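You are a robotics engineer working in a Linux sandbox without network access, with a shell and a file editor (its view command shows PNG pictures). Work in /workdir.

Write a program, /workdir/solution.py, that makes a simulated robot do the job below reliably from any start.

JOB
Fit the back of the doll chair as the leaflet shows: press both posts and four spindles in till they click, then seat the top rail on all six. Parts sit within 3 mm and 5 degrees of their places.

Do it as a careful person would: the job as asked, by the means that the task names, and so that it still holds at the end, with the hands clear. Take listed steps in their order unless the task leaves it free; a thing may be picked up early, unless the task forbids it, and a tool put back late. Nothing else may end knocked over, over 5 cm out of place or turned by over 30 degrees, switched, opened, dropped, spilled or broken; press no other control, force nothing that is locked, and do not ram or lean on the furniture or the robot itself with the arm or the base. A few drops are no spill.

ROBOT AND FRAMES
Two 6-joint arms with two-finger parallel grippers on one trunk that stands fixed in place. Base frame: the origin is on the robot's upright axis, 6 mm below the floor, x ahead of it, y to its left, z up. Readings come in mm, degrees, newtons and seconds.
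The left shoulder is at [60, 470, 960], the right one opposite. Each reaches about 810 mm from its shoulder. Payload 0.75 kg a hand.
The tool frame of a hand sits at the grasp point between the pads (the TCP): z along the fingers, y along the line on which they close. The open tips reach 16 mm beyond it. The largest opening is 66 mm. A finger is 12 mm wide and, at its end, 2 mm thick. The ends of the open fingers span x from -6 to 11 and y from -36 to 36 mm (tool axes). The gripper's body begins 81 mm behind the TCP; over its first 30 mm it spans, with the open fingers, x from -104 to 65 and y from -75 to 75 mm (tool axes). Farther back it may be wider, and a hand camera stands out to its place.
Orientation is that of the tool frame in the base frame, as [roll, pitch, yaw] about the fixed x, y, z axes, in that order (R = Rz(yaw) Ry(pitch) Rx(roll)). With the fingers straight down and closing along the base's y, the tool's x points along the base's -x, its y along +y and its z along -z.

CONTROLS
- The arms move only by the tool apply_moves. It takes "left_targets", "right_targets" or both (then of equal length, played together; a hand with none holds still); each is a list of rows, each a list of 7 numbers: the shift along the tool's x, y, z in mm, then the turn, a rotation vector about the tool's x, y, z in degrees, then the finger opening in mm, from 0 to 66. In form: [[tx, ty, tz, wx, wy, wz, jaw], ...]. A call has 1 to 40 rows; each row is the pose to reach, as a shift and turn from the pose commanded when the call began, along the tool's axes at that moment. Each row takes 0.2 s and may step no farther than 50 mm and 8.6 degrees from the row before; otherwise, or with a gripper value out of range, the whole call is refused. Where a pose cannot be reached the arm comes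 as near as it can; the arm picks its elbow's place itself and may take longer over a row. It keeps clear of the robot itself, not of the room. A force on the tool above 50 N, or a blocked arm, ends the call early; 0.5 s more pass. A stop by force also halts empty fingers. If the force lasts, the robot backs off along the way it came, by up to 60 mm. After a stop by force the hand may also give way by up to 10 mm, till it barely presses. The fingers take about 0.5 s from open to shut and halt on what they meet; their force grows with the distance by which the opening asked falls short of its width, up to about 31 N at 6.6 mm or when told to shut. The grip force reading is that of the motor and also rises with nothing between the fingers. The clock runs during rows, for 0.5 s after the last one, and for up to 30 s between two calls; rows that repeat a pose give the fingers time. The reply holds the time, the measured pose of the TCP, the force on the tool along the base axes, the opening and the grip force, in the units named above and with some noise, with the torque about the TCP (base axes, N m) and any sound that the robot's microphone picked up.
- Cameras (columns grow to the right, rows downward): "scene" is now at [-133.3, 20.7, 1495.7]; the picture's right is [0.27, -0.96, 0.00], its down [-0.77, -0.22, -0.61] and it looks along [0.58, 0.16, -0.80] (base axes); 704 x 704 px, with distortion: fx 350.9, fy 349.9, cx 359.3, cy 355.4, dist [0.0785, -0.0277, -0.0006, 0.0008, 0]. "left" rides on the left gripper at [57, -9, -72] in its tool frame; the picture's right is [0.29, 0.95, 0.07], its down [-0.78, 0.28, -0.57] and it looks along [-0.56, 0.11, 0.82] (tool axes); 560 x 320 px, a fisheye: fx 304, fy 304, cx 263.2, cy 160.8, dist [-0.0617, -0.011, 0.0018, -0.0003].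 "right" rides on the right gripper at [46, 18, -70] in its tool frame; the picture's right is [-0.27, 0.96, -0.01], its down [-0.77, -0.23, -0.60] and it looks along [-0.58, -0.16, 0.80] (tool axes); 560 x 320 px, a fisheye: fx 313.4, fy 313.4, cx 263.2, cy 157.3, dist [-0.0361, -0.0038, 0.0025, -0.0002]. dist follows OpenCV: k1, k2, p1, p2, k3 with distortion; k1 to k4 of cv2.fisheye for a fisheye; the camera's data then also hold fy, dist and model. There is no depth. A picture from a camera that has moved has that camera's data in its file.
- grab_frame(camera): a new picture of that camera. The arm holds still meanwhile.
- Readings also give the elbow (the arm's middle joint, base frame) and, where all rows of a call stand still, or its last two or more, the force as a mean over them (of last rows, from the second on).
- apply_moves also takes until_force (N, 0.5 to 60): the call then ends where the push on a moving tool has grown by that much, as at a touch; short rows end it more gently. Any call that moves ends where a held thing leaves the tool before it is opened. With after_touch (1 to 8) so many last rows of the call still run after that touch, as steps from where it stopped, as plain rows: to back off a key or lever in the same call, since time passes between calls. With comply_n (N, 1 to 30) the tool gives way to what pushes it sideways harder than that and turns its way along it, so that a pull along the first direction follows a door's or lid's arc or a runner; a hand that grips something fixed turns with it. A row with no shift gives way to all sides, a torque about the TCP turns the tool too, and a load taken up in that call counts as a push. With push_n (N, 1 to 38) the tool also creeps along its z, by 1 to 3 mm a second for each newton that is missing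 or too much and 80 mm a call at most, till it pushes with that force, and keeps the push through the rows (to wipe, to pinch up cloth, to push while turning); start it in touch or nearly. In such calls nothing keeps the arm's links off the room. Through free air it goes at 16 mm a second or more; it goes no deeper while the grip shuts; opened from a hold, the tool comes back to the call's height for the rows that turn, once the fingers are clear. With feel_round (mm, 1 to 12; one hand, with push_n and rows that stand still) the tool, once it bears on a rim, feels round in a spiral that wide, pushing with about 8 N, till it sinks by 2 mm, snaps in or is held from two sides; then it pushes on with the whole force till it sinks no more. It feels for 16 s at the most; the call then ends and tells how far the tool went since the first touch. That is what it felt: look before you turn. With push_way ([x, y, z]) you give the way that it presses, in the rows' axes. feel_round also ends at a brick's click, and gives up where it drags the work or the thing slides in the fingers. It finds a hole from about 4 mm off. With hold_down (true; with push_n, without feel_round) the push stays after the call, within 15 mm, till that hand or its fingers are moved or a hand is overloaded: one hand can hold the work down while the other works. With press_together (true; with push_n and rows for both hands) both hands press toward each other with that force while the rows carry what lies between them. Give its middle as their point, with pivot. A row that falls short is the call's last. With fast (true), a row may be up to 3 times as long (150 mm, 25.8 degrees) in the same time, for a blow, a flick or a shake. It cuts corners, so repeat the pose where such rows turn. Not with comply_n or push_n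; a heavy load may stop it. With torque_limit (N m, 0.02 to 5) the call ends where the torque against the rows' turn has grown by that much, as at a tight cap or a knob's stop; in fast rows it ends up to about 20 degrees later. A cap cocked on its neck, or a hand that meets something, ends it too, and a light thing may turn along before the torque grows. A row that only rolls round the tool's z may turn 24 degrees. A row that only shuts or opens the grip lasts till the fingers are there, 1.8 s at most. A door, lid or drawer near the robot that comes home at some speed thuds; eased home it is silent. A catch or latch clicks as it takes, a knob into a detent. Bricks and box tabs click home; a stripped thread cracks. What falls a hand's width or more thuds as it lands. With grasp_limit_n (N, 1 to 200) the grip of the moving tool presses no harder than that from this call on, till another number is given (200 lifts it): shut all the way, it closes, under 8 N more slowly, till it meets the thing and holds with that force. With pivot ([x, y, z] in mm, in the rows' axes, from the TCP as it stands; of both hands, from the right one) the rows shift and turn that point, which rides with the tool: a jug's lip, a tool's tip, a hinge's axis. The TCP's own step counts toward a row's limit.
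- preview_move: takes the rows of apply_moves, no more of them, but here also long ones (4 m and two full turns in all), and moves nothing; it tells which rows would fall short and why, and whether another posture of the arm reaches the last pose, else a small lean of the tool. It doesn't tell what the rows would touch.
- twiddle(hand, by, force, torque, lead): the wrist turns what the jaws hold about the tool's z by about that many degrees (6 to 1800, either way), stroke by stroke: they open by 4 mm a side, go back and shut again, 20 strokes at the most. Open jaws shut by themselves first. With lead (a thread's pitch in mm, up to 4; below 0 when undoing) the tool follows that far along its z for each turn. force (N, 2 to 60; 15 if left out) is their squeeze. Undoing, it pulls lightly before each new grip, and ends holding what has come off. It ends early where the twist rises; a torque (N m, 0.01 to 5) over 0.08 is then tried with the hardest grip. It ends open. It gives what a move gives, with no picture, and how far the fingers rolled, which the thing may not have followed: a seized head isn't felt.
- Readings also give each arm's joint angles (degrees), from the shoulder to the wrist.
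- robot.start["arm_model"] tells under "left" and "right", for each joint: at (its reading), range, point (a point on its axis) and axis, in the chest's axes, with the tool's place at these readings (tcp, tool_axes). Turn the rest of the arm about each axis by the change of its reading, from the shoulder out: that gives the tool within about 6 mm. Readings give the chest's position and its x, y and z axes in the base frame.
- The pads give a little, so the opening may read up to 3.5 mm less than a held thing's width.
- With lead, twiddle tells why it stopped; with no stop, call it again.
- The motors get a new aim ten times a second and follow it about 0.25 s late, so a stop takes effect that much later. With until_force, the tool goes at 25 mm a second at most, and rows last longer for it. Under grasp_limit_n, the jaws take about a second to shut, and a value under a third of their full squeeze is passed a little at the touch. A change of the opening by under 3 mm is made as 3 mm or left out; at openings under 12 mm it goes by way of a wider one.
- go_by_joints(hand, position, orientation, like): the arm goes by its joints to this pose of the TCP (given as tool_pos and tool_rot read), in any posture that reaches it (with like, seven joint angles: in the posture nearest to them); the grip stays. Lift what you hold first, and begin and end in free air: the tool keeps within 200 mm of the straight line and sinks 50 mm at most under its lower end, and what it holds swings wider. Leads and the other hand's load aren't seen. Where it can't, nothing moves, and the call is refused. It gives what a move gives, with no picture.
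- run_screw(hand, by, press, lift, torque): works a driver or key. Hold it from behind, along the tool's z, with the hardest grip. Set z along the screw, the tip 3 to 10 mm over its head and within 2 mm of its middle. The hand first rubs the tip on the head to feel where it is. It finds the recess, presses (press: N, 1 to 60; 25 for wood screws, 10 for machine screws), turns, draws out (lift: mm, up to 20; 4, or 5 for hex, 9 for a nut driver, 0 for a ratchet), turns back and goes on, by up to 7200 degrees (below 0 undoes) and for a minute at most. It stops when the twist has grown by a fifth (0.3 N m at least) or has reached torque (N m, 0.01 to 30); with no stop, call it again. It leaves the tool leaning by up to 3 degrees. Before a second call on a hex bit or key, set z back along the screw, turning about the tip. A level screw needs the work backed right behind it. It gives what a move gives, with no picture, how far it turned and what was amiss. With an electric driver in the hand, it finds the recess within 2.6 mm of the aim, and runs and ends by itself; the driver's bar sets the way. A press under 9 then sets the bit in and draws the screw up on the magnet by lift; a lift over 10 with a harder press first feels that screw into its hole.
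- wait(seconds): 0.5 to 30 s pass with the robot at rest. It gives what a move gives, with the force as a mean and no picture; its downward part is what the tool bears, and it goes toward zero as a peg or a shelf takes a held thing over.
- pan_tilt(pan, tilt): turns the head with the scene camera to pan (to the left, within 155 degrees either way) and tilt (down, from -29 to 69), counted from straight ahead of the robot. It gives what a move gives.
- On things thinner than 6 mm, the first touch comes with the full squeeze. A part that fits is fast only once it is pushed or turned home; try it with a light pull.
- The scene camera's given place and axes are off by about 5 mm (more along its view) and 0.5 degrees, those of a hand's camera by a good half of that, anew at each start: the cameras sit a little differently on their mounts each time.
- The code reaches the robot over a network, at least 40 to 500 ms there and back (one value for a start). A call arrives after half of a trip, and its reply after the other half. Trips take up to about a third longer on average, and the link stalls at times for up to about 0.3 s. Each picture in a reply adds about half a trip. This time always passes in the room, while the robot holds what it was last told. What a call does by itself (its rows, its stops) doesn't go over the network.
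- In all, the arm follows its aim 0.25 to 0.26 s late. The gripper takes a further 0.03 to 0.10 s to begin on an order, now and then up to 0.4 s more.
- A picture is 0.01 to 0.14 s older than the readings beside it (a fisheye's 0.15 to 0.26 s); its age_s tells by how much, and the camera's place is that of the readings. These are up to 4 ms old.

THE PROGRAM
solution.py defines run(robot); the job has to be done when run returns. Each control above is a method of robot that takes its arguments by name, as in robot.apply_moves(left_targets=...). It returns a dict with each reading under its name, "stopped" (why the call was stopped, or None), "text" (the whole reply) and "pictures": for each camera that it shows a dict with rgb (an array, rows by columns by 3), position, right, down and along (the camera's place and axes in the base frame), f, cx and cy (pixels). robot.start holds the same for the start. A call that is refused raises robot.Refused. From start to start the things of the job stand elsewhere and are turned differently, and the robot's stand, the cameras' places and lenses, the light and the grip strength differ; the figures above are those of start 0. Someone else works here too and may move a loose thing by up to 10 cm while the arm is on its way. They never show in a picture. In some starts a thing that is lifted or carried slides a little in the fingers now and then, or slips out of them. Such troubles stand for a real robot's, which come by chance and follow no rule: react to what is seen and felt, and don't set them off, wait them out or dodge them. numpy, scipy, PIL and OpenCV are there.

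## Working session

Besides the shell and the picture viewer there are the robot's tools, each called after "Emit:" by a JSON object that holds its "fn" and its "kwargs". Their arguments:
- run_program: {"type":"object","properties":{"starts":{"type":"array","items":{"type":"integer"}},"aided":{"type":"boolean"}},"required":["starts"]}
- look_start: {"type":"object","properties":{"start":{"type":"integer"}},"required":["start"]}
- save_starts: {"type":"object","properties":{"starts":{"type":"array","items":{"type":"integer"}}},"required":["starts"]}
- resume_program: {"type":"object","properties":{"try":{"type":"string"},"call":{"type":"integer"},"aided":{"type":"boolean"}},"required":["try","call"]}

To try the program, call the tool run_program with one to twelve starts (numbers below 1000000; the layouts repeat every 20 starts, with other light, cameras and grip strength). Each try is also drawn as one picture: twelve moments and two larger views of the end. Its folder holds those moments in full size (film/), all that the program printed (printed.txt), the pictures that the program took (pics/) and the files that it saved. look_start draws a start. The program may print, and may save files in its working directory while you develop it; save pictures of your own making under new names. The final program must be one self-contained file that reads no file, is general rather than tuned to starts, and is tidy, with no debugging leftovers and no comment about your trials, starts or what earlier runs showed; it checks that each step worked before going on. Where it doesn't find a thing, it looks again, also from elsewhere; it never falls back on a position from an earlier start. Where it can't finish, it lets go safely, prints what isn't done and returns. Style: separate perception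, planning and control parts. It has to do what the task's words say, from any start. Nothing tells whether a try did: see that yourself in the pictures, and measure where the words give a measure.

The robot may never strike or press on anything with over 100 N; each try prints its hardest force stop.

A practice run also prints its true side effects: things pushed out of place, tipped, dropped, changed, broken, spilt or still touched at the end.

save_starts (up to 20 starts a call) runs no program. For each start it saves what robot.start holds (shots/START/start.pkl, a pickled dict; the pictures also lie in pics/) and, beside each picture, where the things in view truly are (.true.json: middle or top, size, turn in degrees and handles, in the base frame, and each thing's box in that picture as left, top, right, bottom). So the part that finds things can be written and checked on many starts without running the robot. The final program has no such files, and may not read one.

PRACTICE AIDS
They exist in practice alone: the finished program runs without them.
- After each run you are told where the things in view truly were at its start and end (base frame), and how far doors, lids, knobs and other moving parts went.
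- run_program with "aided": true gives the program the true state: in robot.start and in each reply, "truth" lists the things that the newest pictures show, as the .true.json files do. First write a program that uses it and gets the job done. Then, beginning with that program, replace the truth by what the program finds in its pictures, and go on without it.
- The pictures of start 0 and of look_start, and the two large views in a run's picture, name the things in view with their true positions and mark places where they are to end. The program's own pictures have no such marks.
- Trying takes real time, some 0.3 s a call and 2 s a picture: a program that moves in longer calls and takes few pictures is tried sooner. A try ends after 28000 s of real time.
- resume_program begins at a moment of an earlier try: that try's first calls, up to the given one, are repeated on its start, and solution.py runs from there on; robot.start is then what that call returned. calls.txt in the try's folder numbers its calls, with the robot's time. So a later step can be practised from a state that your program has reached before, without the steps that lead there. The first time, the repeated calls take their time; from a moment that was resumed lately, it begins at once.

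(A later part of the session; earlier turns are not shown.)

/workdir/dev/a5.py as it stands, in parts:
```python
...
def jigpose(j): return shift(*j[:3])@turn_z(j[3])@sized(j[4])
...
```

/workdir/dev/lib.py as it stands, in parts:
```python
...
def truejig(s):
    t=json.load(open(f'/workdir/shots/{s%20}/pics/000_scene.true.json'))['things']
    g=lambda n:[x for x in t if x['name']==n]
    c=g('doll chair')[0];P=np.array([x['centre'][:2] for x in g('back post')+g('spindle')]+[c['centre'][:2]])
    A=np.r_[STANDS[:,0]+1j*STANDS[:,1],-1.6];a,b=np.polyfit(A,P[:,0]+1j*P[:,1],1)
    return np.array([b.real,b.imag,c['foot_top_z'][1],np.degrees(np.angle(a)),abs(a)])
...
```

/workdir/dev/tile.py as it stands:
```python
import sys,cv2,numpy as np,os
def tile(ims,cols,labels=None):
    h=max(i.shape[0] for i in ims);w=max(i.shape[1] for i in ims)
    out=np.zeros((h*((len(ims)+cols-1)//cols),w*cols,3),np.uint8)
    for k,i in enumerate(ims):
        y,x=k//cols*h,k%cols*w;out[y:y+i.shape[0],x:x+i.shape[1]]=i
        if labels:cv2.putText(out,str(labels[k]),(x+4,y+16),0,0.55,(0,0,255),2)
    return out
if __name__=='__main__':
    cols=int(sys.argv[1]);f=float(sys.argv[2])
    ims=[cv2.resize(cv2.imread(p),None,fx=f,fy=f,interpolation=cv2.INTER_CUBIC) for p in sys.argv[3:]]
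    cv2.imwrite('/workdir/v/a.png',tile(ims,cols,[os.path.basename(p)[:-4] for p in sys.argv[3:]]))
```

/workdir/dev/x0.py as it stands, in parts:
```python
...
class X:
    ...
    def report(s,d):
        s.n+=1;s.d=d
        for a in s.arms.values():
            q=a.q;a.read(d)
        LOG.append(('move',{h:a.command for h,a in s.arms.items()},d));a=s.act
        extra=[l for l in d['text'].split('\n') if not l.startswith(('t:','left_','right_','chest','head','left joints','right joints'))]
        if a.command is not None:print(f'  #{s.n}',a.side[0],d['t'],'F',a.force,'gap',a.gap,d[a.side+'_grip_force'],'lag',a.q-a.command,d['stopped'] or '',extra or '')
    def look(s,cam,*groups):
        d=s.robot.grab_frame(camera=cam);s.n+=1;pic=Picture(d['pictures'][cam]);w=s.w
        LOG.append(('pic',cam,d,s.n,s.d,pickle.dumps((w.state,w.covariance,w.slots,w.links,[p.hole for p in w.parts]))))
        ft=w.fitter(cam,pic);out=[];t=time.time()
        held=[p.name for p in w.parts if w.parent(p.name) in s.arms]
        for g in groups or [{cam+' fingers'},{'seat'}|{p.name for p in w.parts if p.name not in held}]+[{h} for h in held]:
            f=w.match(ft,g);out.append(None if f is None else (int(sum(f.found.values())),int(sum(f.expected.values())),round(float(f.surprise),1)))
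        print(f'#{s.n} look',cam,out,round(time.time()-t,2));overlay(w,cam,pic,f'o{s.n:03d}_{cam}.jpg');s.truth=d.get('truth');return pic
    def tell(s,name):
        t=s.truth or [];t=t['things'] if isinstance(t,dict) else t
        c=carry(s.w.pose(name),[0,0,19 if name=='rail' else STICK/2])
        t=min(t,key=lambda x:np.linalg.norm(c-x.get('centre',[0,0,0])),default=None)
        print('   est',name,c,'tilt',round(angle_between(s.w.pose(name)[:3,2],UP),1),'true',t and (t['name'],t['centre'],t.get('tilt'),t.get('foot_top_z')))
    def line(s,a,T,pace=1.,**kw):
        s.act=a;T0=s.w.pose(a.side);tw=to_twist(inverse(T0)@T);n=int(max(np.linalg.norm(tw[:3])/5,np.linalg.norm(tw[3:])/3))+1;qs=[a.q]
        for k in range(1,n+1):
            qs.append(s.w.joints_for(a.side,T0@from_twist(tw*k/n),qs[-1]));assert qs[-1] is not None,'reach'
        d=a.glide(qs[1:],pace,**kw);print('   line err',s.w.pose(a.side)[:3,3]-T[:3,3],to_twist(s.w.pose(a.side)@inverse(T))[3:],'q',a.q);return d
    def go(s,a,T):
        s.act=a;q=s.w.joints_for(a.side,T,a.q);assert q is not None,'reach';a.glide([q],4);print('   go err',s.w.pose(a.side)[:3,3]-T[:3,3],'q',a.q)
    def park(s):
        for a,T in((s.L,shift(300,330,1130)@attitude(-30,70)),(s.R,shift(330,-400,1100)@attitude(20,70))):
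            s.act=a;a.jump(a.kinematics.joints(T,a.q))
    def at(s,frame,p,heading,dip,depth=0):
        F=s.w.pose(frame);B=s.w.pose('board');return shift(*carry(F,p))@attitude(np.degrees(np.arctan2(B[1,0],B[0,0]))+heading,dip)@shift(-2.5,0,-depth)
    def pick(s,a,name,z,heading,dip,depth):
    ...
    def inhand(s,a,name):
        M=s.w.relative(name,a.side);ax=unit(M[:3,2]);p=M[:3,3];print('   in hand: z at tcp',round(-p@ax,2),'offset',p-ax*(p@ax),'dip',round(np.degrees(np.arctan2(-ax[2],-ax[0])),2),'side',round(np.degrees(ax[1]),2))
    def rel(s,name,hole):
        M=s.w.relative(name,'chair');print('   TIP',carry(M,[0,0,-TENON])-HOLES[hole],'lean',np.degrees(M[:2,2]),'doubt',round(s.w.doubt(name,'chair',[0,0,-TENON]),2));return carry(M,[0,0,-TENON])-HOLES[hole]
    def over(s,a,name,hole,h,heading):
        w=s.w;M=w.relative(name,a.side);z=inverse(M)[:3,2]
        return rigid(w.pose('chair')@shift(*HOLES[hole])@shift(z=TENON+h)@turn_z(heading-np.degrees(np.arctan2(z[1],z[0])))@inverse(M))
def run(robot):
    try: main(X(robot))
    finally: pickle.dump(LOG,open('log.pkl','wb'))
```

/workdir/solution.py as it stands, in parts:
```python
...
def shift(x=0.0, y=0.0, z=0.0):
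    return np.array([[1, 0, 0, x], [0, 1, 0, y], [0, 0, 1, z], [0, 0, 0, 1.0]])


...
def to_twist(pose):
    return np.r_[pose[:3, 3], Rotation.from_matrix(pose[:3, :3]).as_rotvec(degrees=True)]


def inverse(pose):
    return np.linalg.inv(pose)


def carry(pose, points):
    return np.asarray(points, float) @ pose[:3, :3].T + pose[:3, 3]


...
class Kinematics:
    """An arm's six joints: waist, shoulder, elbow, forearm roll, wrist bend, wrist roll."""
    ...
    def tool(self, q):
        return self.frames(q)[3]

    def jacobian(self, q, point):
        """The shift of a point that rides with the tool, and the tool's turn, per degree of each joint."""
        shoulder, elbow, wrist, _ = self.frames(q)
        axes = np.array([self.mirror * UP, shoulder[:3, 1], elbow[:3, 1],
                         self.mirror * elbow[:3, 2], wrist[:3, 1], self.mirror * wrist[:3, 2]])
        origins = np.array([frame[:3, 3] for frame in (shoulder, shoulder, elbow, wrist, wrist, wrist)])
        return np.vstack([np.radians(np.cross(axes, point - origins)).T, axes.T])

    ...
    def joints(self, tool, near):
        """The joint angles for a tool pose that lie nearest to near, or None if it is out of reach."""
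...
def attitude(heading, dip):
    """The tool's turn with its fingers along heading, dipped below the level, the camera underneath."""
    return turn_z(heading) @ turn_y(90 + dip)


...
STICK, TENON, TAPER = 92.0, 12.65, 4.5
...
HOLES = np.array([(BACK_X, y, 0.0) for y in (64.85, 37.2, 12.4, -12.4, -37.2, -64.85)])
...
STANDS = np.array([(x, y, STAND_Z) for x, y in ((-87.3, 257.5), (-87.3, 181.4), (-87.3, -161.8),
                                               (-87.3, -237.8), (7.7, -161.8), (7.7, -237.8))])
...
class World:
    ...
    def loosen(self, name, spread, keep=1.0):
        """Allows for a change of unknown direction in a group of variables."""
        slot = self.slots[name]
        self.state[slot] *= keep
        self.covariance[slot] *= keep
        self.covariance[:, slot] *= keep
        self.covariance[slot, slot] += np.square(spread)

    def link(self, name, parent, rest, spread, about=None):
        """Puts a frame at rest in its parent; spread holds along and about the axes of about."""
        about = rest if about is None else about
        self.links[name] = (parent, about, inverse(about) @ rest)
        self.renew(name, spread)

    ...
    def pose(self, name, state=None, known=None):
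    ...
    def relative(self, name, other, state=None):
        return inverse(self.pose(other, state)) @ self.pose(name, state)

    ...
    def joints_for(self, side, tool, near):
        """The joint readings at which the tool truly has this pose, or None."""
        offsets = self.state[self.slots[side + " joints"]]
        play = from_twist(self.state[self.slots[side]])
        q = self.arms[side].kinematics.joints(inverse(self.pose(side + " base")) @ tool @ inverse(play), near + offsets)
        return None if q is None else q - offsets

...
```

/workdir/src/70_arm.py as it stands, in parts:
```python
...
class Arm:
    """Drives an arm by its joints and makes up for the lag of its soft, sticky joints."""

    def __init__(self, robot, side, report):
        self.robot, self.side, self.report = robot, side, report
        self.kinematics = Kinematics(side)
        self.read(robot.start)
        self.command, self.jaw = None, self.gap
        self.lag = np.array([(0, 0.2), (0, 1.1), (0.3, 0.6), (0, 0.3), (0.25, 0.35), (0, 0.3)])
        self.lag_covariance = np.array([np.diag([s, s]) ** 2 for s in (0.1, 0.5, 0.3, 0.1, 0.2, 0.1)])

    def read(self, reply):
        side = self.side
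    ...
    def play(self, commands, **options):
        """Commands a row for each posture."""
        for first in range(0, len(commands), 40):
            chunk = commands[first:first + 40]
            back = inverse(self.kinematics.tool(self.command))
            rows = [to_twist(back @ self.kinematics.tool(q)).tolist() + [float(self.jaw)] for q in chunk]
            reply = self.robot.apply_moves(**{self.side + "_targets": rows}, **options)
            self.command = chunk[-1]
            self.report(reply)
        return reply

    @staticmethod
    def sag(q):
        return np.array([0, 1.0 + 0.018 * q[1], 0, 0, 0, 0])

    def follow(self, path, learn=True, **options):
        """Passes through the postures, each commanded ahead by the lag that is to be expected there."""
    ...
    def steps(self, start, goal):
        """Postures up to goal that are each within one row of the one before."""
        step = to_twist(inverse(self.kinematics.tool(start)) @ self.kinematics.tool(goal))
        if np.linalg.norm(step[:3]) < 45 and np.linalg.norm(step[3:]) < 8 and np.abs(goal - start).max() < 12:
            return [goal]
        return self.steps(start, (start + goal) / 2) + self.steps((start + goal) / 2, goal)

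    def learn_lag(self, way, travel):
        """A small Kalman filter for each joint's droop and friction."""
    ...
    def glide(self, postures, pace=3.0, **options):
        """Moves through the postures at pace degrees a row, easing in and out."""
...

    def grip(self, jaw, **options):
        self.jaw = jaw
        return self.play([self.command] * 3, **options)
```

View /workdir/v/a.png

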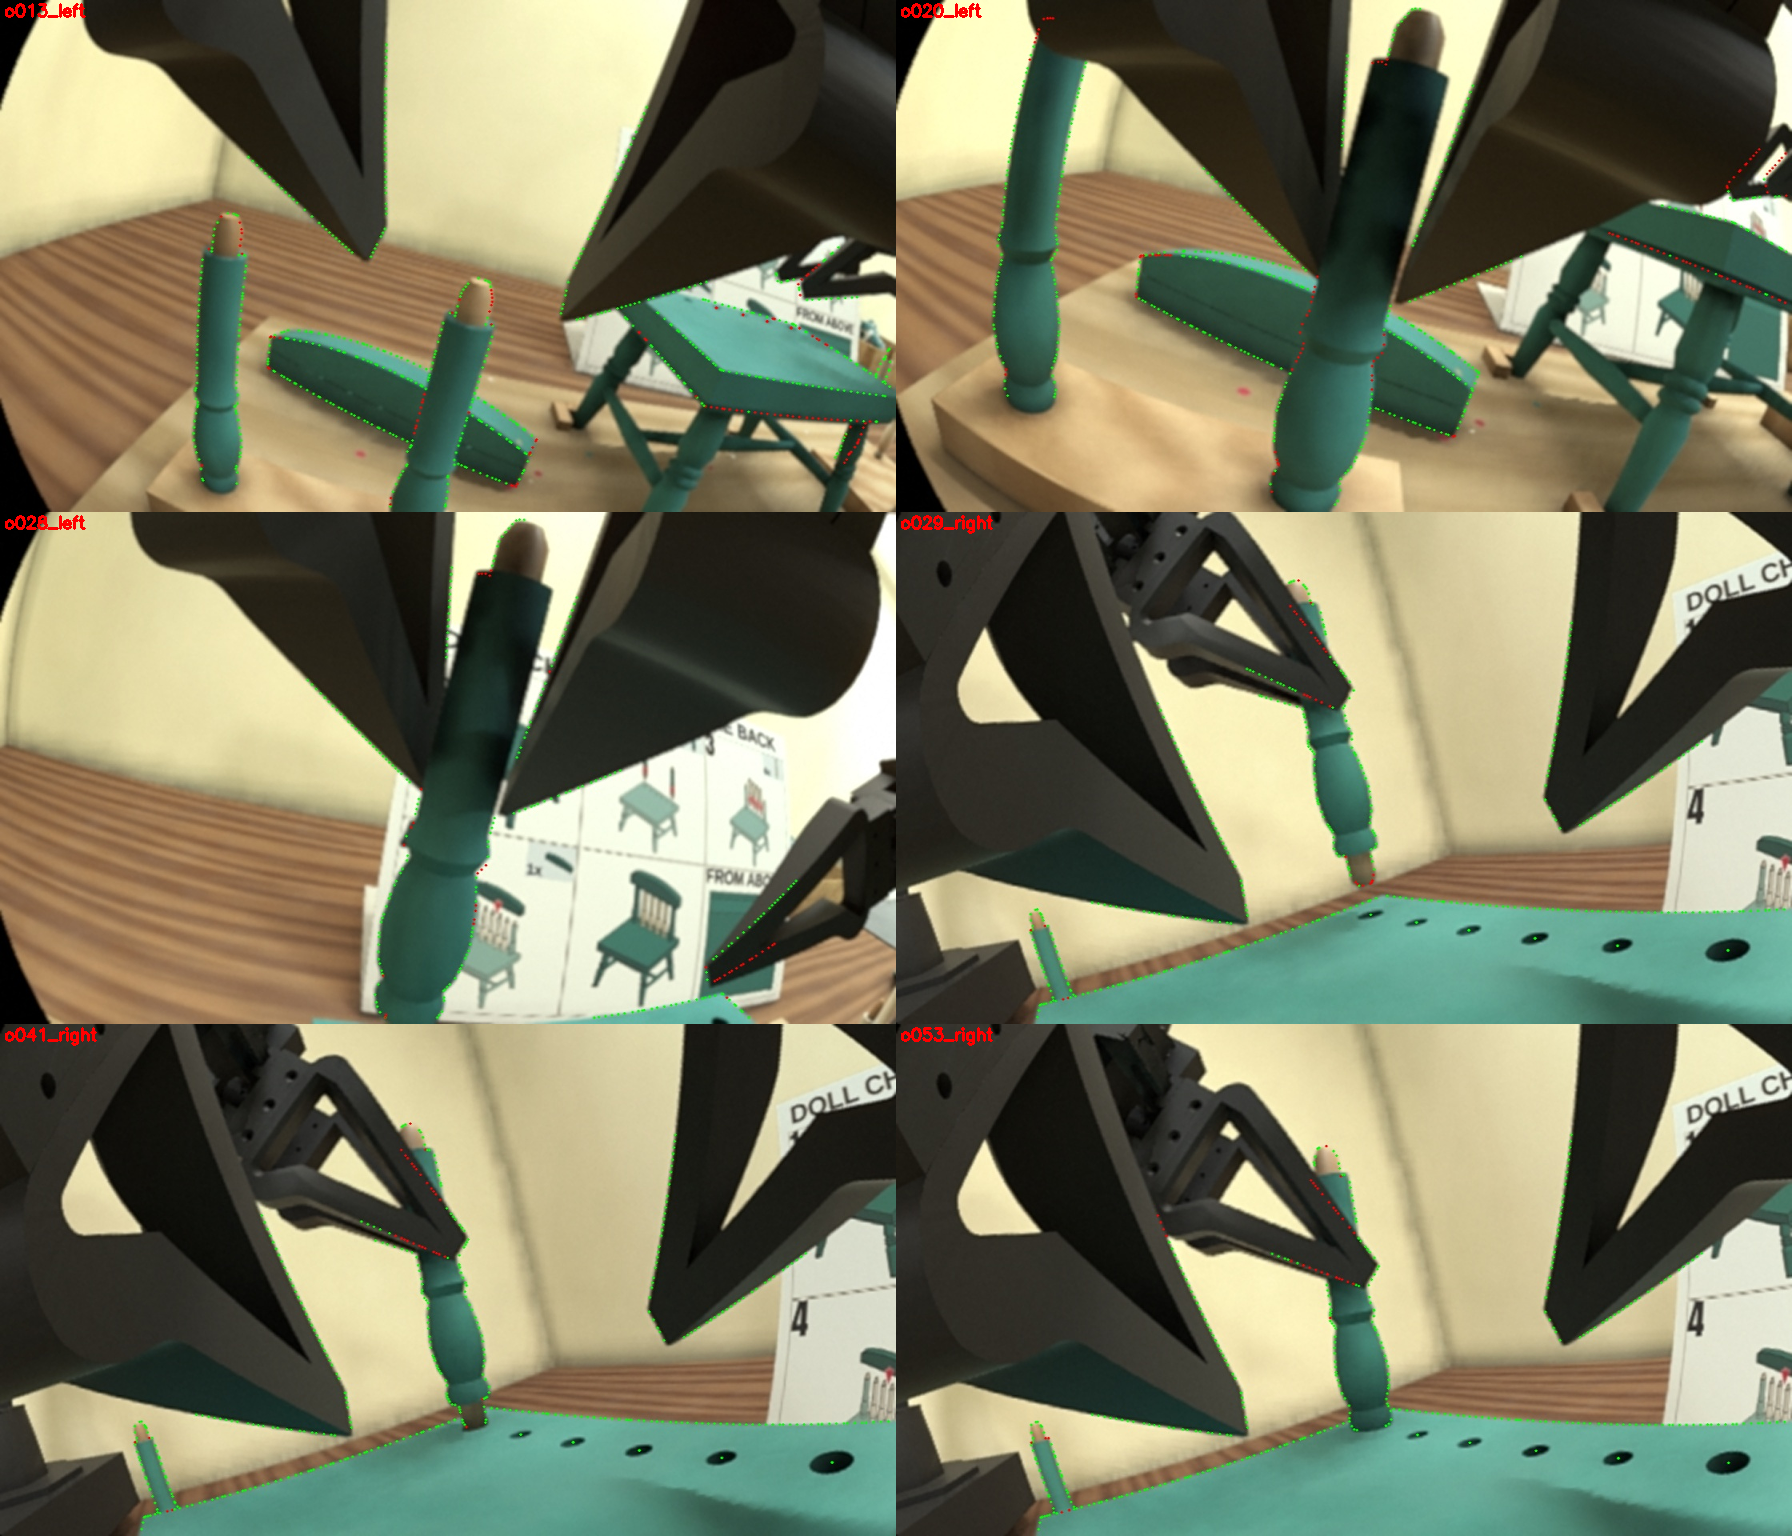

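```bash
cd /workdir; python - <<'E'
s=open('src/70_arm.py').read()
s=s.replace("""            self.command = chunk[-1]
            self.report(reply)
""","""            self.command = chunk[-1]
            self.report(reply)
            if reply["stopped"]:
                self.command = self.q
                break
""")
s=s.replace("""    def grip(self, jaw""","""    def nudge(self, change, push=0.0):
        \"\"\"Turns some joints a little and presses down with push newtons; the others rest in their slack.\"\"\"
        way = np.sign(change)
        lag = self.lag[:, 0] + self.sag(self.q) - way * self.lag[:, 1]
        torques = -push * np.degrees(self.kinematics.jacobian(self.q, self.tool[:3, 3])[2]) / 1000
        commands = self.steps(self.command, self.q + change - lag + self.GIVE * torques)
        reply = self.play(commands + commands[-1:])
        if not push:
            self.learn_lag(way, 0)
        return reply

    def grip(self, jaw""")
s=s.replace('''sticky joints."""
''','''sticky joints."""

    GIVE = np.array([0.1, 0.31, 0.13, 0.0, 0.0, 0.0])
''')
open('src/70_arm.py','w').write(s)
s=open('dev/x0.py').read()
s=s.replace("def run(robot):","""    def change(s,a,T,point,zs=1.):
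        P=s.w.pose(a.side);p=carry(P,point);miss=np.r_[carry(T,point)-p,to_twist(T@inverse(P))[3:]]
        W=1/np.array([.4,.4,zs,.6,.6,1.5]);J=a.kinematics.jacobian(a.q,p)*W[:,None];best=None
        for m in itertools.product((0,1),repeat=6):
            A=J*m;dq=np.linalg.solve(A.T@A+np.eye(6)*.3,A.T@(miss*W));c=((A@dq-miss*W)**2).sum()+((A*[.05,.04,.04,.1,.07,.1])**2).sum()+.3*dq@dq
            if any(m) and(best is None or c<best[0]):best=c,dq*m
        return miss,best[1]
    def servo(s,a,T,point,tol=.6,n=8,mode=0):
        s.act=a
        for k in range(n+1):
            miss,dq=s.change(a,T,point);print('   SV',mode,k,miss,dq)
            if k==n or np.hypot(*miss[:2])<tol and abs(miss[2])<1.5:break
            if mode:a.nudge(dq)
            else:a.follow([s.w.joints_for(a.side,T,a.q)])
    def press(s,a,T,most=30):
        for f in range(3,most+1,3):
            G=T.copy();G[2,3]=s.w.pose(a.side)[2,3]-1.5
            d=a.nudge(s.w.joints_for(a.side,G,a.q)-a.q,f);print('   PR',f,s.w.pose(a.side)[:3,3]-T[:3,3],to_twist(s.w.pose(a.side)@inverse(T))[3:])
            if 'heard' in d['text']:return True
def run(robot):""")
open('dev/x0.py','w').write(s)
E
cat > dev/x3.py <<'E'
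def main(s):
    w,L,R=s.w,s.L,s.R;s.park();s.look('scene');home=R.q.copy()
    s.go(L,s.at('chair',[-10,130,110],-35,60));s.look('left')
    for n,(k,hole,ph,ih,dip) in enumerate(((1,0,-20,-25,45),(0,5,-10,-30,45),(2,4,-60,-25,40),(3,3,-60,-25,40),(4,2,-60,-25,35),(5,1,-60,-12,35))):
        name=f's{k}';s.pick(L,name,60,ph,dip,5)
        s.line(L,shift(z=130)@w.pose('left')@shift(z=-20),3)
        s.go(L,s.over(L,name,hole,35,ih)@shift(40,0,-50));w.loosen(name,(.5,.1,.5,.5,2,.5));s.look('left')
        s.go(R,s.at('chair',[-20,-130,150],55,35))
        s.go(R,s.at('chair',[-15,HOLES[hole][1]*.7-75,50],50,35));s.look('right')
        s.line(L,s.over(L,name,hole,8,ih));s.look('left');s.look('right');s.rel(name,hole);s.inhand(L,name)
        tip=carry(w.relative(name,'left'),[0,0,-TENON])
        s.servo(L,s.over(L,name,hole,5,ih),tip,0,6,n%2);s.servo(L,s.over(L,name,hole,2,ih),tip,.6,8,n%2);s.look('right');s.rel(name,hole)
        s.line(L,s.over(L,name,hole,-11,ih),.3,learn=False)
        s.rel(name,hole);w.loosen(name,(1,.3,1,.5,1.5,.5));s.look('right');e=s.rel(name,hole);s.tell(name)
        s.press(L,s.over(L,name,hole,-TENON,ih));L.nudge(np.zeros(6))
        w.loosen(name,(1,.3,1,.5,1.5,.5));s.look('right');e=s.rel(name,hole);s.tell(name)
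        L.grip(L.gap+6);w.link(name,'chair',shift(*HOLES[hole]),(.3,.3,1,1.5,1.5,0));w.parts[k].hole=hole
        s.line(L,w.pose('left')@shift(30,0,-70),2);s.look('left');s.look('right');s.rel(name,hole);s.tell(name)
        s.go(R,s.at('chair',[-20,-130,150],55,35));s.act=R;R.glide([home],4)
    s.go(L,s.at('chair',[-50,150,130],-35,60));s.look('left');s.look('scene');s.tell('rail')
E
cat src/*.py dev/x0.py dev/x3.py > solution.py; cd dev; python - <<'E'
from lib import *
from a5 import jigpose
j=truejig(0);J=jigpose(j);K=Kinematics('left')
for k,hole,ph,ih,dip in ((1,0,-20,-25,45),(0,5,-10,-30,45),(2,4,-60,-25,40),(3,3,-60,-25,40),(4,2,-60,-25,35),(5,1,-60,-12,35)):
    G=shift(*carry(J,STANDS[k]+[0,0,60]))@attitude(j[3]+ph,dip)@shift(-2.5,0,-5);H=shift(*carry(J,HOLES[hole]+[0,0,80]))@attitude(j[3]+ih,dip)@shift(-2.5,0,-5)
    print([K.joints(T,np.zeros(6)) for T in(shift(z=130)@G@shift(z=-50),shift(z=25)@G,shift(z=155)@G@shift(z=-20),H)])
E
```

```text
[array([ 60.61, -29.76, 138.13, -46.89,  52.78,  78.47]), array([ 52.64,  -3.54, 149.32,  90.16, -31.32, -52.7 ]), array([ 55.62, -27.23, 135.65, -45.85,  49.31,  74.31]), array([ 38.09,  10.33, 108.5 , -46.05,  27.24,  63.12])]
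[array([ 59.  , -40.77, 144.39, -45.94,  61.89,  80.99]), array([ 47.55, -12.18, 158.88,  92.69, -34.03, -50.86]), array([ 51.78, -38.4 , 142.46, -44.92,  56.58,  75.63]), array([ 46.19,  28.18,  80.6 , -37.43,  36.66,  54.47])]
[array([ 59.53,  17.82,  89.27, -25.4 ,  26.01,  32.36]), array([ 58.38,  35.65,  88.17, -55.61,  12.12,  63.49]), array([ 58.82,  21.71,  82.14, -21.86,  28.71,  28.16]), array([ 46.71,  24.16,  89.96, -53.64,  34.37,  73.63])]
[array([ 61.86,  32.62,  65.31, -22.17,  35.31,  29.21]), array([ 60.71,  49.26,  61.96, -31.51,  22.91,  39.5 ]), array([ 61.15,  37.95,  54.93, -19.06,  39.8 ,  25.2 ]), array([ 45.12,  20.45,  95.98, -55.94,  31.86,  75.56])]
[array([48.37, 22.75, 85.09, -8.42, 17.37,  9.8 ]), array([ 48.12,  41.25,  80.6 , -35.85,   3.93,  37.39]), array([48.22, 27.05, 76.56, -6.49, 21.55,  7.7 ]), array([ 44.23,  16.73, 104.93, -73.96,  28.4 ,  92.99])]
[array([ 52.14,  37.1 ,  60.88, -12.08,  27.74,  14.65]), array([ 51.65,  55.5 ,  52.52, -17.11,  17.89,  19.97]), array([51.84, 43.61, 47.66, -9.51, 34.27, 11.63]), array([ 46.49,  17.28, 104.07, -71.18,  40.91,  99.31])]
```

```bash
cd /workdir; sed -i 's/(2,4,-60,-25,40),(3,3,-60,-25,40),(4,2,-60,-25,35),(5,1,-60,-12,35)/(2,4,-60,-25,50),(3,3,-60,-25,40),(4,2,-60,-25,48),(5,1,-60,-12,36)/' dev/x3.py; cat src/*.py dev/x0.py dev/x3.py > solution.py
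```

```text
(no output)
```

Emit:
{"fn": "run_program", "kwargs": {"starts": [0], "aided": true}}

```text
start 0: the program ran to its end; ended at 580 s after 304 calls; force stops 0; side effects: none; picture: runs/006_start0/film.png
truly, at the start (base frame, mm): top rail middle [431.0, 339.0, 785.0], turned 84.0 degrees; back post middle [310.0, 364.0, 829.0], turned 92.0 degrees; back post middle [330.0, 290.0, 829.0], turned -105.0 degrees; spindle middle [417.0, -43.0, 829.0], turned 3.0 degrees; spindle middle [436.0, -117.0, 829.0], turned 164.0 degrees; spindle middle [509.0, -18.0, 829.0], turned 107.0 degrees; spindle middle [528.0, -92.0, 829.0], turned 23.0 degrees; doll chair middle [459.0, 136.0, 819.0], turned -75.0 degrees; folded teal t-shirt middle [597.0, -523.0, 775.0]; folded teal t-shirt middle [605.0, -522.0, 756.0]; chair work board middle [440.0, 132.0, 764.0], turned -75.0 degrees
truly, at the end (base frame, mm): top rail middle [446.0, 362.0, 785.0], turned 81.0 degrees; back post middle [532.0, 106.0, 920.0], turned 68.0 degrees; back post middle [386.0, 274.0, 774.0], turned 90.0 degrees; spindle middle [526.0, 133.0, 920.0], turned 34.0 degrees; spindle middle [521.0, 157.0, 920.0], turned -164.0 degrees; spindle middle [445.0, 181.0, 881.0], turned 67.0 degrees; spindle middle [508.0, 189.0, 881.0], turned 88.0 degrees; doll chair middle [464.0, 158.0, 820.0], turned -78.0 degrees; chair work board middle [445.0, 154.0, 764.0], turned -78.0 degrees; folded teal t-shirt middle [597.0, -523.0, 775.0]
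8 -0.11]
  #288 l 549.1 F [ 5.  -6.4 11.7] gap 7.5 31.2 lag [ 0.03 -1.21 -0.75 -1.01 -0.05  0.09]  ['stops so far: 1']
   PR 15 [ 1.21  0.09 13.66] [ 0.43 -0.38 -0.38]
  #289 l 550.4 F [ 2.8 -3.6 23.7] gap 7.5 30.9 lag [-0.21 -3.73 -0.84 -1.24 -0.42  0.45]  ['stops so far: 1']
   PR 18 [ 1.12  0.16 13.49] [ 0.37 -0.49 -0.26]
  #290 l 551.7 F [-8.6  9.3 21. ] gap 7.5 30.8 lag [-0.17 -4.04 -0.24 -1.33  0.02  0.37]  ['stops so far: 1']
   PR 21 [ 1.71 -0.95 13.38] [ 0.86 -0.56 -0.71]
  #291 l 553.0 F [ 4.2 -4.3 19. ] gap 7.5 30.7 lag [ 0.15 -2.42 -1.4  -1.25  0.16 -0.2 ]  ['stops so far: 1']
   PR 24 [ 1.71 -0.94 13.39] [ 0.92 -0.56 -0.63]
  #292 l 554.2 F [ 3.4 -2.2 22.3] gap 7.5 31.4 lag [ 0.12 -2.91 -1.41 -1.57  0.08  0.5 ]  ['stops so far: 1']
   PR 27 [ 1.82 -0.66 13.31] [ 0.56 -0.68 -0.43]
  #293 l 555.5 F [ 4.1 -3.9 23.9] gap 7.5 30.8 lag [ 0.13 -3.38 -1.59 -1.51  0.13  0.53]  ['stops so far: 1']
   PR 30 [ 1.81 -0.66 13.31] [ 0.92 -0.66 -0.63]
  #294 l 557.0 F [-4.6  5.4 -1. ] gap 7.5 31.6 lag [-0.08  0.    0.49 -0.1  -0.24  0.66]  ['stops so far: 1']
#295 look right [(52, 58, 0.0), None, None] 0.32
   TIP [ 2.78 -0.04  1.38] lean [-0.82 -0.49] doubt 6.5
   est s5 [504.16 186.05 933.02] tilt 1.0 true ('spindle', [489.0, 190.0, 933.0], 2, [874.0, 992.0])
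  #296 l 559.5 F [-5.76  7.89 -0.85] gap 13.5 0.1 lag [-0.03  0.09  0.17  0.06  0.03  0.6 ]  ['stops so far: 1']
  #297 l 563.0 F [ 8.7 -9.6 -3. ] gap 13.5 0.1 lag [-0.23  1.06  0.02 -0.71 -0.39  0.79]  ['stops so far: 1']
   line err [ 0.6   0.51 -0.11] [-0.16 -0.18  0.26] q [ 54.47   7.75 115.53 -69.59  45.7  104.6 ]
#298 look left [(55, 55, 0.0), None] 0.37
#299 look right [(52, 57, 0.0), None] 0.33
   TIP [ -0.    -0.   -12.65] lean [-0. -0.] doubt 1.0
   est s5 [502.15 186.09 919.04] tilt 0.0 true ('spindle', [521.0, 157.0, 920.0], 0, [861.0, 979.0])
  #300 r 568.3 F [12.5 12.1  0.3] gap 66.0 0.1 lag [ 0.13  3.56 -0.98 -0.16  0.28  0.15]  ['stops so far: 1']
   go err [-1.55  0.88 -4.47] q [ 43.43  27.43  74.76  39.01  33.87 -53.48]
  #301 r 573.8 F [6.  1.8 0.4] gap 66.0 0.1 lag [-0.22  2.12 -0.13  0.57 -0.41 -0.88]  ['stops so far: 1']
  #302 l 578.1 F [ 9.8 -8.   2.5] gap 13.5 0.0 lag [-0.14  0.44  0.43  0.29 -0.5   0.15]  ['stops so far: 1']
   go err [-0.88 -0.13 -0.82] q [ 36.11 -13.98 121.25  -8.9   42.68  21.71]
#303 look left [(53, 55, 0.0), None] 0.17
#304 look scene [None, None] 0.17
   est rail [430.2  338.03 785.31] tilt 0.0 true ('top rail', [446.0, 362.0, 785.0], 0, [766.0, 804.0])
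```

```bash
cd /workdir; grep -E "SV|PR|heard|stopped" runs/006_start0/printed.txt | cut -c1-130 | head -130
```

```text
   SV 0 0 [-4.33  0.96 -3.76  0.59  2.21  0.02] [ 0.    0.    0.4   1.53  0.   -1.29]
   SV 0 1 [ 0.06 -0.08 -0.56 -0.13  0.27  0.26] [0.   0.05 0.   0.   0.   0.14]
   SV 0 2 [-0.68 -0.51  0.06 -0.15  0.17  0.16] [0.   0.   0.   0.36 0.   0.  ]
   SV 0 3 [-1.08 -0.37 -1.04  0.11  0.04 -0.36] [ 0.    0.    0.    0.67  0.   -0.64]
   SV 0 4 [-0.62 -0.29 -0.8   0.03 -0.06 -0.13] [ 0.    0.05  0.    0.32  0.   -0.18]
   SV 0 5 [ 0.49  0.38  0.66  0.14 -0.2   0.22] [ 0.   -0.04  0.   -0.27  0.    0.  ]
   SV 0 6 [ 0.1   0.21  0.41  0.16 -0.09  0.02] [ 0.   -0.05  0.    0.    0.   -0.25]
   SV 0 0 [ 0.1   0.21 -2.59  0.16 -0.09  0.02] [ 0.    0.31  0.   -0.29  0.    0.42]
   SV 0 1 [ 1.44  0.47  0.19  0.21 -0.28 -0.11] [ 0.    0.06  0.   -0.89  0.    0.75]
   SV 0 2 [ 1.32  0.87  0.69  0.14 -0.27  0.02] [ 0.    0.    0.   -0.77  0.    0.26]
   SV 0 3 [ 1.09  0.05  1.23  0.05 -0.37  0.15] [ 0.   -0.09  0.   -0.6   0.    0.63]
   SV 0 4 [ 0.09  0.2  -0.1   0.08 -0.17  0.05] [ 0.   0.   0.   0.   0.  -0.2]
   PR 3 [-0.33 -0.95 13.04] [ 0.22 -0.23 -0.09]
   PR 6 [-0.1  -1.17 12.75] [ 0.25 -0.43 -0.42]
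   PR 9 [ 0.45 -1.35 12.78] [ 0.29 -0.21 -0.52]
   PR 12 [ 0.88 -1.07 12.74] [ 0.   -0.3  -0.02]
   PR 15 [ 0.67 -0.96 12.73] [ 0.34 -0.34 -0.35]
   PR 18 [ 0.36 -0.65 12.58] [ 0.09 -0.19 -0.35]
   PR 21 [ 0.24 -1.6  12.22] [ 0.54 -0.71 -0.55]
   PR 24 [ 0.83 -1.81 12.4 ] [ 0.4  -0.77 -0.71]
   PR 27 [ 1.01 -1.69 12.26] [ 0.49 -0.67 -0.83]
   PR 30 [ 0.51 -0.57 11.14] [ 0.79 -0.51 -1.03]
  #53 l 94.9 F [-1.97  2.33 -0.67] gap 21.0 0.0 lag [ 0.01  1.    0.22  0.59  0.06 -0.46]  ['heard: thud']
   SV 1 0 [ 0.93  0.1  -5.64  0.28 -0.32 -0.  ] [ 0.    0.62  0.   -0.43 -0.33  0.  ]
   SV 1 1 [-0.63 -1.85 -1.24 -0.63 -0.09  0.19] [ 0.    0.    0.33  0.   -0.65  0.6 ]
   SV 1 2 [ 0.47  2.   -0.41  0.42 -0.35  0.15] [ 0.   -0.08  0.25 -0.57  0.    0.  ]
   SV 1 3 [ 1.05 -0.4   1.62 -0.24 -0.3   0.33] [ 0.    0.   -0.22  0.    0.   -0.38]
   SV 1 4 [ 0.28  0.49 -0.46 -0.34 -0.08  0.69] [ 0.    0.    0.11 -0.39  0.    0.77]
   SV 1 5 [-0.53  1.04 -0.91  0.07  0.06  0.03] [ 0.    0.    0.16  0.    0.   -0.31]
   SV 1 6 [ 1.04 -0.66  1.96 -0.28 -0.16  0.05] [ 0.    0.   -0.24  0.    0.   -0.23]
   SV 1 0 [ 1.04 -0.66 -1.04 -0.28 -0.16  0.05] [ 0.    0.3  -0.3   0.    0.   -0.17]
   SV 1 1 [ 1.26 -0.73  1.07 -0.47 -0.32  0.11] [ 0.    0.    0.   -0.45 -0.25  0.61]
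   SV 1 2 [-0.14  0.91 -0.02  0.05 -0.03 -0.06] [ 0.    0.    0.    0.    0.17 -0.17]
   SV 1 3 [ 0.46 -0.55  0.35 -0.49 -0.11  0.14] [ 0.   0.  -0.1  0.   0.   0.2]
   SV 1 4 [ 0.15  0.86 -2.25 -0.04 -0.1  -0.35] [ 0.    0.25  0.   -0.22  0.    0.  ]
   SV 1 5 [ 0.26  0.28 -0.97 -0.32 -0.03 -0.12] [ 0.    0.11  0.   -0.2   0.    0.31]
   PR 3 [ 0.5  -1.08  1.63] [-0.07 -0.36 -0.59]
  #96 l 185.3 F [-11.7  12.4   9.5] gap 14.7 30.7 lag [-0.19 -1.01  0.55 -0.8  -0.5   0.24]  ['heard: snap']
   PR 6 [ 0.24 -0.98  0.19] [-0.15 -0.37 -0.16]
   SV 0 0 [-1.09  3.67 -9.61  0.49  0.7   0.01] [ 0.    0.64  0.56 -0.71  0.    0.83]
   SV 0 1 [ 0.31  1.   -1.42  0.3  -0.    0.16] [ 0.    0.12  0.07 -0.29  0.    0.  ]
   SV 0 2 [-0.92 -1.02 -0.2  -0.01  0.07 -0.3 ] [ 0.    0.   -0.07  0.5   0.   -0.44]
   SV 0 3 [ 0.51 -0.04  0.52 -0.02 -0.03 -0.1 ] [ 0.    0.   -0.09  0.    0.   -0.32]
   SV 0 4 [-0.22 -0.12  0.87  0.05 -0.06  0.17] [ 0.   -0.07  0.    0.    0.    0.  ]
   SV 0 5 [-0.33 -0.43  0.36  0.05 -0.06  0.07] [ 0.   -0.05  0.    0.16  0.    0.  ]
   SV 0 6 [-0.33 -0.43  0.36  0.05 -0.06  0.07] [ 0.   -0.05  0.    0.16  0.    0.  ]
   SV 0 0 [-0.33 -0.43 -2.63  0.05 -0.06  0.07] [0.   0.24 0.   0.   0.   0.64]
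   SV 0 1 [ 1.17 -1.97  1.6  -0.12 -0.1  -0.25] [ 0.   -0.08  0.    0.   -0.53 -0.3 ]
   SV 0 2 [ 0.47  0.28 -0.62  0.13 -0.07  0.14] [ 0.    0.08  0.   -0.22  0.    0.27]
   PR 3 [-0.1  -0.61  1.42] [ 0.1 -0.1 -0.4]
  #141 l 270.7 F [-2.9 -0.8 11.6] gap 12.3 31.1 lag [ 0.13 -0.78 -0.39  0.48 -0.27 -0.55]  ['heard: snap']
   PR 6 [-0.1  -0.4   0.23] [ 0.03  0.   -0.16]
   SV 1 0 [ 0.32  1.38 -3.03  0.05  0.27 -0.  ] [ 0.    0.34  0.   -0.38  0.26  0.56]
   SV 1 1 [ 0.55 -0.98 -1.05 -0.47 -0.05 -0.24] [ 0.    0.25 -0.2   0.    0.    0.4 ]
   SV 1 2 [-0.56  0.65 -1.84 -0.07 -0.1  -0.69] [0.   0.09 0.12 0.   0.   0.  ]
   SV 1 3 [ 0.43  0.18 -0.61 -0.33 -0.37 -0.62] [ 0.    0.09  0.   -0.28  0.    0.31]
   SV 1 4 [ 0.42 -0.23  0.68 -0.47 -0.45 -0.67] [ 0.   -0.05  0.   -0.22  0.    0.45]
   SV 1 5 [ 0.55 -1.17  0.93 -0.35 -0.55 -1.23] [ 0.   -0.05  0.   -0.19 -0.31  0.  ]
   SV 1 6 [-1.09 -0.99 -0.63 -0.39 -0.02 -1.07] [ 0.   -0.13  0.33  0.   -0.52  0.  ]
   SV 1 0 [-1.09 -0.99 -3.62 -0.39 -0.02 -1.07] [ 0.    0.23  0.25  0.   -0.53  0.  ]
   SV 1 1 [-0.1   0.74  1.73 -0.45 -0.32 -0.76] [ 0.   -0.32  0.25 -0.33  0.    0.42]
   SV 1 2 [ 0.12 -0.48  0.72 -0.38 -0.33 -0.89] [ 0.   -0.09  0.    0.    0.    0.31]
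   PR 3 [-0.26 -0.99  1.4 ] [-0.18 -0.14 -0.14]
  #183 l 352.5 F [-0.7 -0.3 11.3] gap 12.3 30.7 lag [ 0.14 -0.76 -0.34 -0.5  -0.44  0.65]  ['heard: snap']
   PR 6 [-0.54 -0.6   0.23] [-0.25 -0.14 -0.02]
  #207 l 402.4 F [ 6.9 -7.6  4.2] gap 12.0 30.6 lag [ 0.33 11.62  6.   -0.9  -8.47  1.04] stopped in row 9 (left hand): the arm wa
   SV 0 0 [ 8.19 -1.54 -8.84 -1.23 -4.62  0.66] [ 0.    0.34  2.34 -4.38 -4.55  3.24]
   SV 0 1 [-0.38  0.63 -4.19  0.44  0.4   0.26] [ 0.    0.44  0.    0.    0.   -0.2 ]
   SV 0 2 [-1.17  1.11 -1.07  0.22  0.37 -0.16] [ 0.   -0.09  0.28  0.    0.    0.  ]
   SV 0 3 [-1.18  0.29  0.29 -0.13  0.42 -0.01] [ 0.   -0.22  0.27  0.    0.    0.53]
   SV 0 4 [ 0.72 -0.27  0.59 -0.   -0.14  0.2 ] [ 0.    0.   -0.13  0.    0.   -0.22]
   SV 0 5 [-0.16  0.88  0.52  0.41  0.15 -0.45] [ 0.   -0.12  0.09  0.    0.   -0.57]
   SV 0 6 [ 0.88 -0.2   0.43 -0.16 -0.2  -0.15] [ 0.    0.07 -0.18  0.    0.   -0.35]
   SV 0 0 [ 0.88 -0.2  -2.56 -0.16 -0.2  -0.15] [ 0.    0.42 -0.16 -0.3   0.    0.46]
   SV 0 1 [-1.01  1.08 -1.54  0.21  0.26  0.05] [ 0.    0.    0.23  0.    0.   -0.12]
   SV 0 2 [-1.21  1.02 -1.58  0.23  0.37 -0.15] [0.   0.   0.25 0.   0.   0.  ]
   SV 0 3 [-0.94  0.7  -1.47  0.01  0.39  0.14] [0.   0.   0.2  0.   0.   0.15]
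   SV 0 4 [-0.68  0.15 -1.44 -0.15  0.3   0.39] [0.   0.07 0.11 0.   0.   0.38]
   SV 0 5 [-0.51  0.22 -1.54 -0.09  0.19  0.26] [0.   0.1  0.08 0.   0.   0.22]
   SV 0 6 [-0.7  -0.17 -1.74 -0.02  0.18  0.13] [0.   0.16 0.   0.22 0.   0.  ]
   SV 0 7 [-0.62 -0.17 -1.76 -0.02  0.19  0.03] [0.   0.16 0.   0.19 0.   0.  ]
   SV 0 8 [-0.62  0.03 -1.76 -0.02  0.19  0.03] [0.   0.13 0.08 0.   0.   0.36]
   PR 3 [ 0.62 -0.32 18.06] [-0.13 -0.17  0.07]
   PR 6 [ 0.83 -0.53 17.76] [-0.08 -0.28 -0.07]
   PR 9 [ 0.83 -0.63 17.59] [ 0.26 -0.33 -0.2 ]
   PR 12 [ 0.77 -0.06 17.75] [-0.07 -0.61  0.1 ]
   PR 15 [ 0.94 -0.54 17.59] [ 0.24 -0.43 -0.3 ]
   PR 18 [ 0.74 -0.23 17.61] [ 0.67 -0.39 -0.46]
   PR 21 [ 0.96 -0.36 17.42] [ 0.41 -0.66 -0.48]
   PR 24 [ 1.27 -0.37 17.24] [ 0.46 -0.78 -0.51]
   PR 27 [ 1.97 -0.27 17.04] [ 0.59 -0.8  -0.56]
   PR 30 [ 1.58 -0.37 16.86] [ 0.73 -0.82 -0.62]
   SV 1 0 [-0.78  1.42 -4.24  0.1   0.07  0.26] [ 0.    0.31  0.34 -0.43  0.    0.61]
   SV 1 1 [-0.43  0.29 -1.58  0.31 -0.09 -0.29] [ 0.    0.18  0.    0.    0.   -0.15]
   SV 1 2 [-0.04 -0.42  0.56  0.02 -0.32 -0.29] [ 0.   -0.06  0.    0.    0.    0.23]
   SV 1 3 [ 1.58 -0.25  1.34  0.55 -0.66 -0.85] [ 0.    0.    0.   -0.81 -0.21 -0.21]
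   SV 1 4 [-0.1  -0.23  0.22  0.08 -0.2  -0.41] [0.   0.   0.   0.   0.   0.13]
   SV 1 5 [ 0.48  0.53  0.51  0.58 -0.36 -0.67] [ 0.    0.    0.   -0.27  0.   -0.41]
   SV 1 6 [-0.12 -0.47 -0.18 -0.11 -0.12 -0.35] [0.   0.   0.   0.   0.   0.35]
   SV 1 0 [-0.12 -0.47 -3.17 -0.11 -0.12 -0.35] [0.   0.34 0.   0.   0.   0.69]
   SV 1 1 [ 0.55  0.3   0.2   0.48 -0.45 -1.02] [ 0.    0.    0.   -0.28  0.   -0.22]
   SV 1 2 [ 0.78 -0.46  0.46 -0.08 -0.51 -0.55] [ 0.    0.    0.   -0.35  0.    0.54]
   SV 1 3 [ 0.4  -0.2   0.12  0.1  -0.39 -0.71] [ 0.    0.    0.   -0.19  0.    0.21]
   PR 3 [ 1.31  0.3  13.94] [-0.42 -0.35  0.18]
   PR 6 [ 0.82  0.06 13.58] [ 0.08 -0.52 -0.17]
   PR 9 [ 1.71 -0.04 13.8 ] [ 0.5  -0.59 -0.2 ]
   PR 12 [ 1.4  -0.01 13.78] [ 0.55 -0.38 -0.11]
   PR 15 [ 1.21  0.09 13.66] [ 0.43 -0.38 -0.38]
   PR 18 [ 1.12  0.16 13.49] [ 0.37 -0.49 -0.26]
   PR 21 [ 1.71 -0.95 13.38] [ 0.86 -0.56 -0.71]
   PR 24 [ 1.71 -0.94 13.39] [ 0.92 -0.56 -0.63]
   PR 27 [ 1.82 -0.66 13.31] [ 0.56 -0.68 -0.43]
   PR 30 [ 1.81 -0.66 13.31] [ 0.92 -0.66 -0.63]
```

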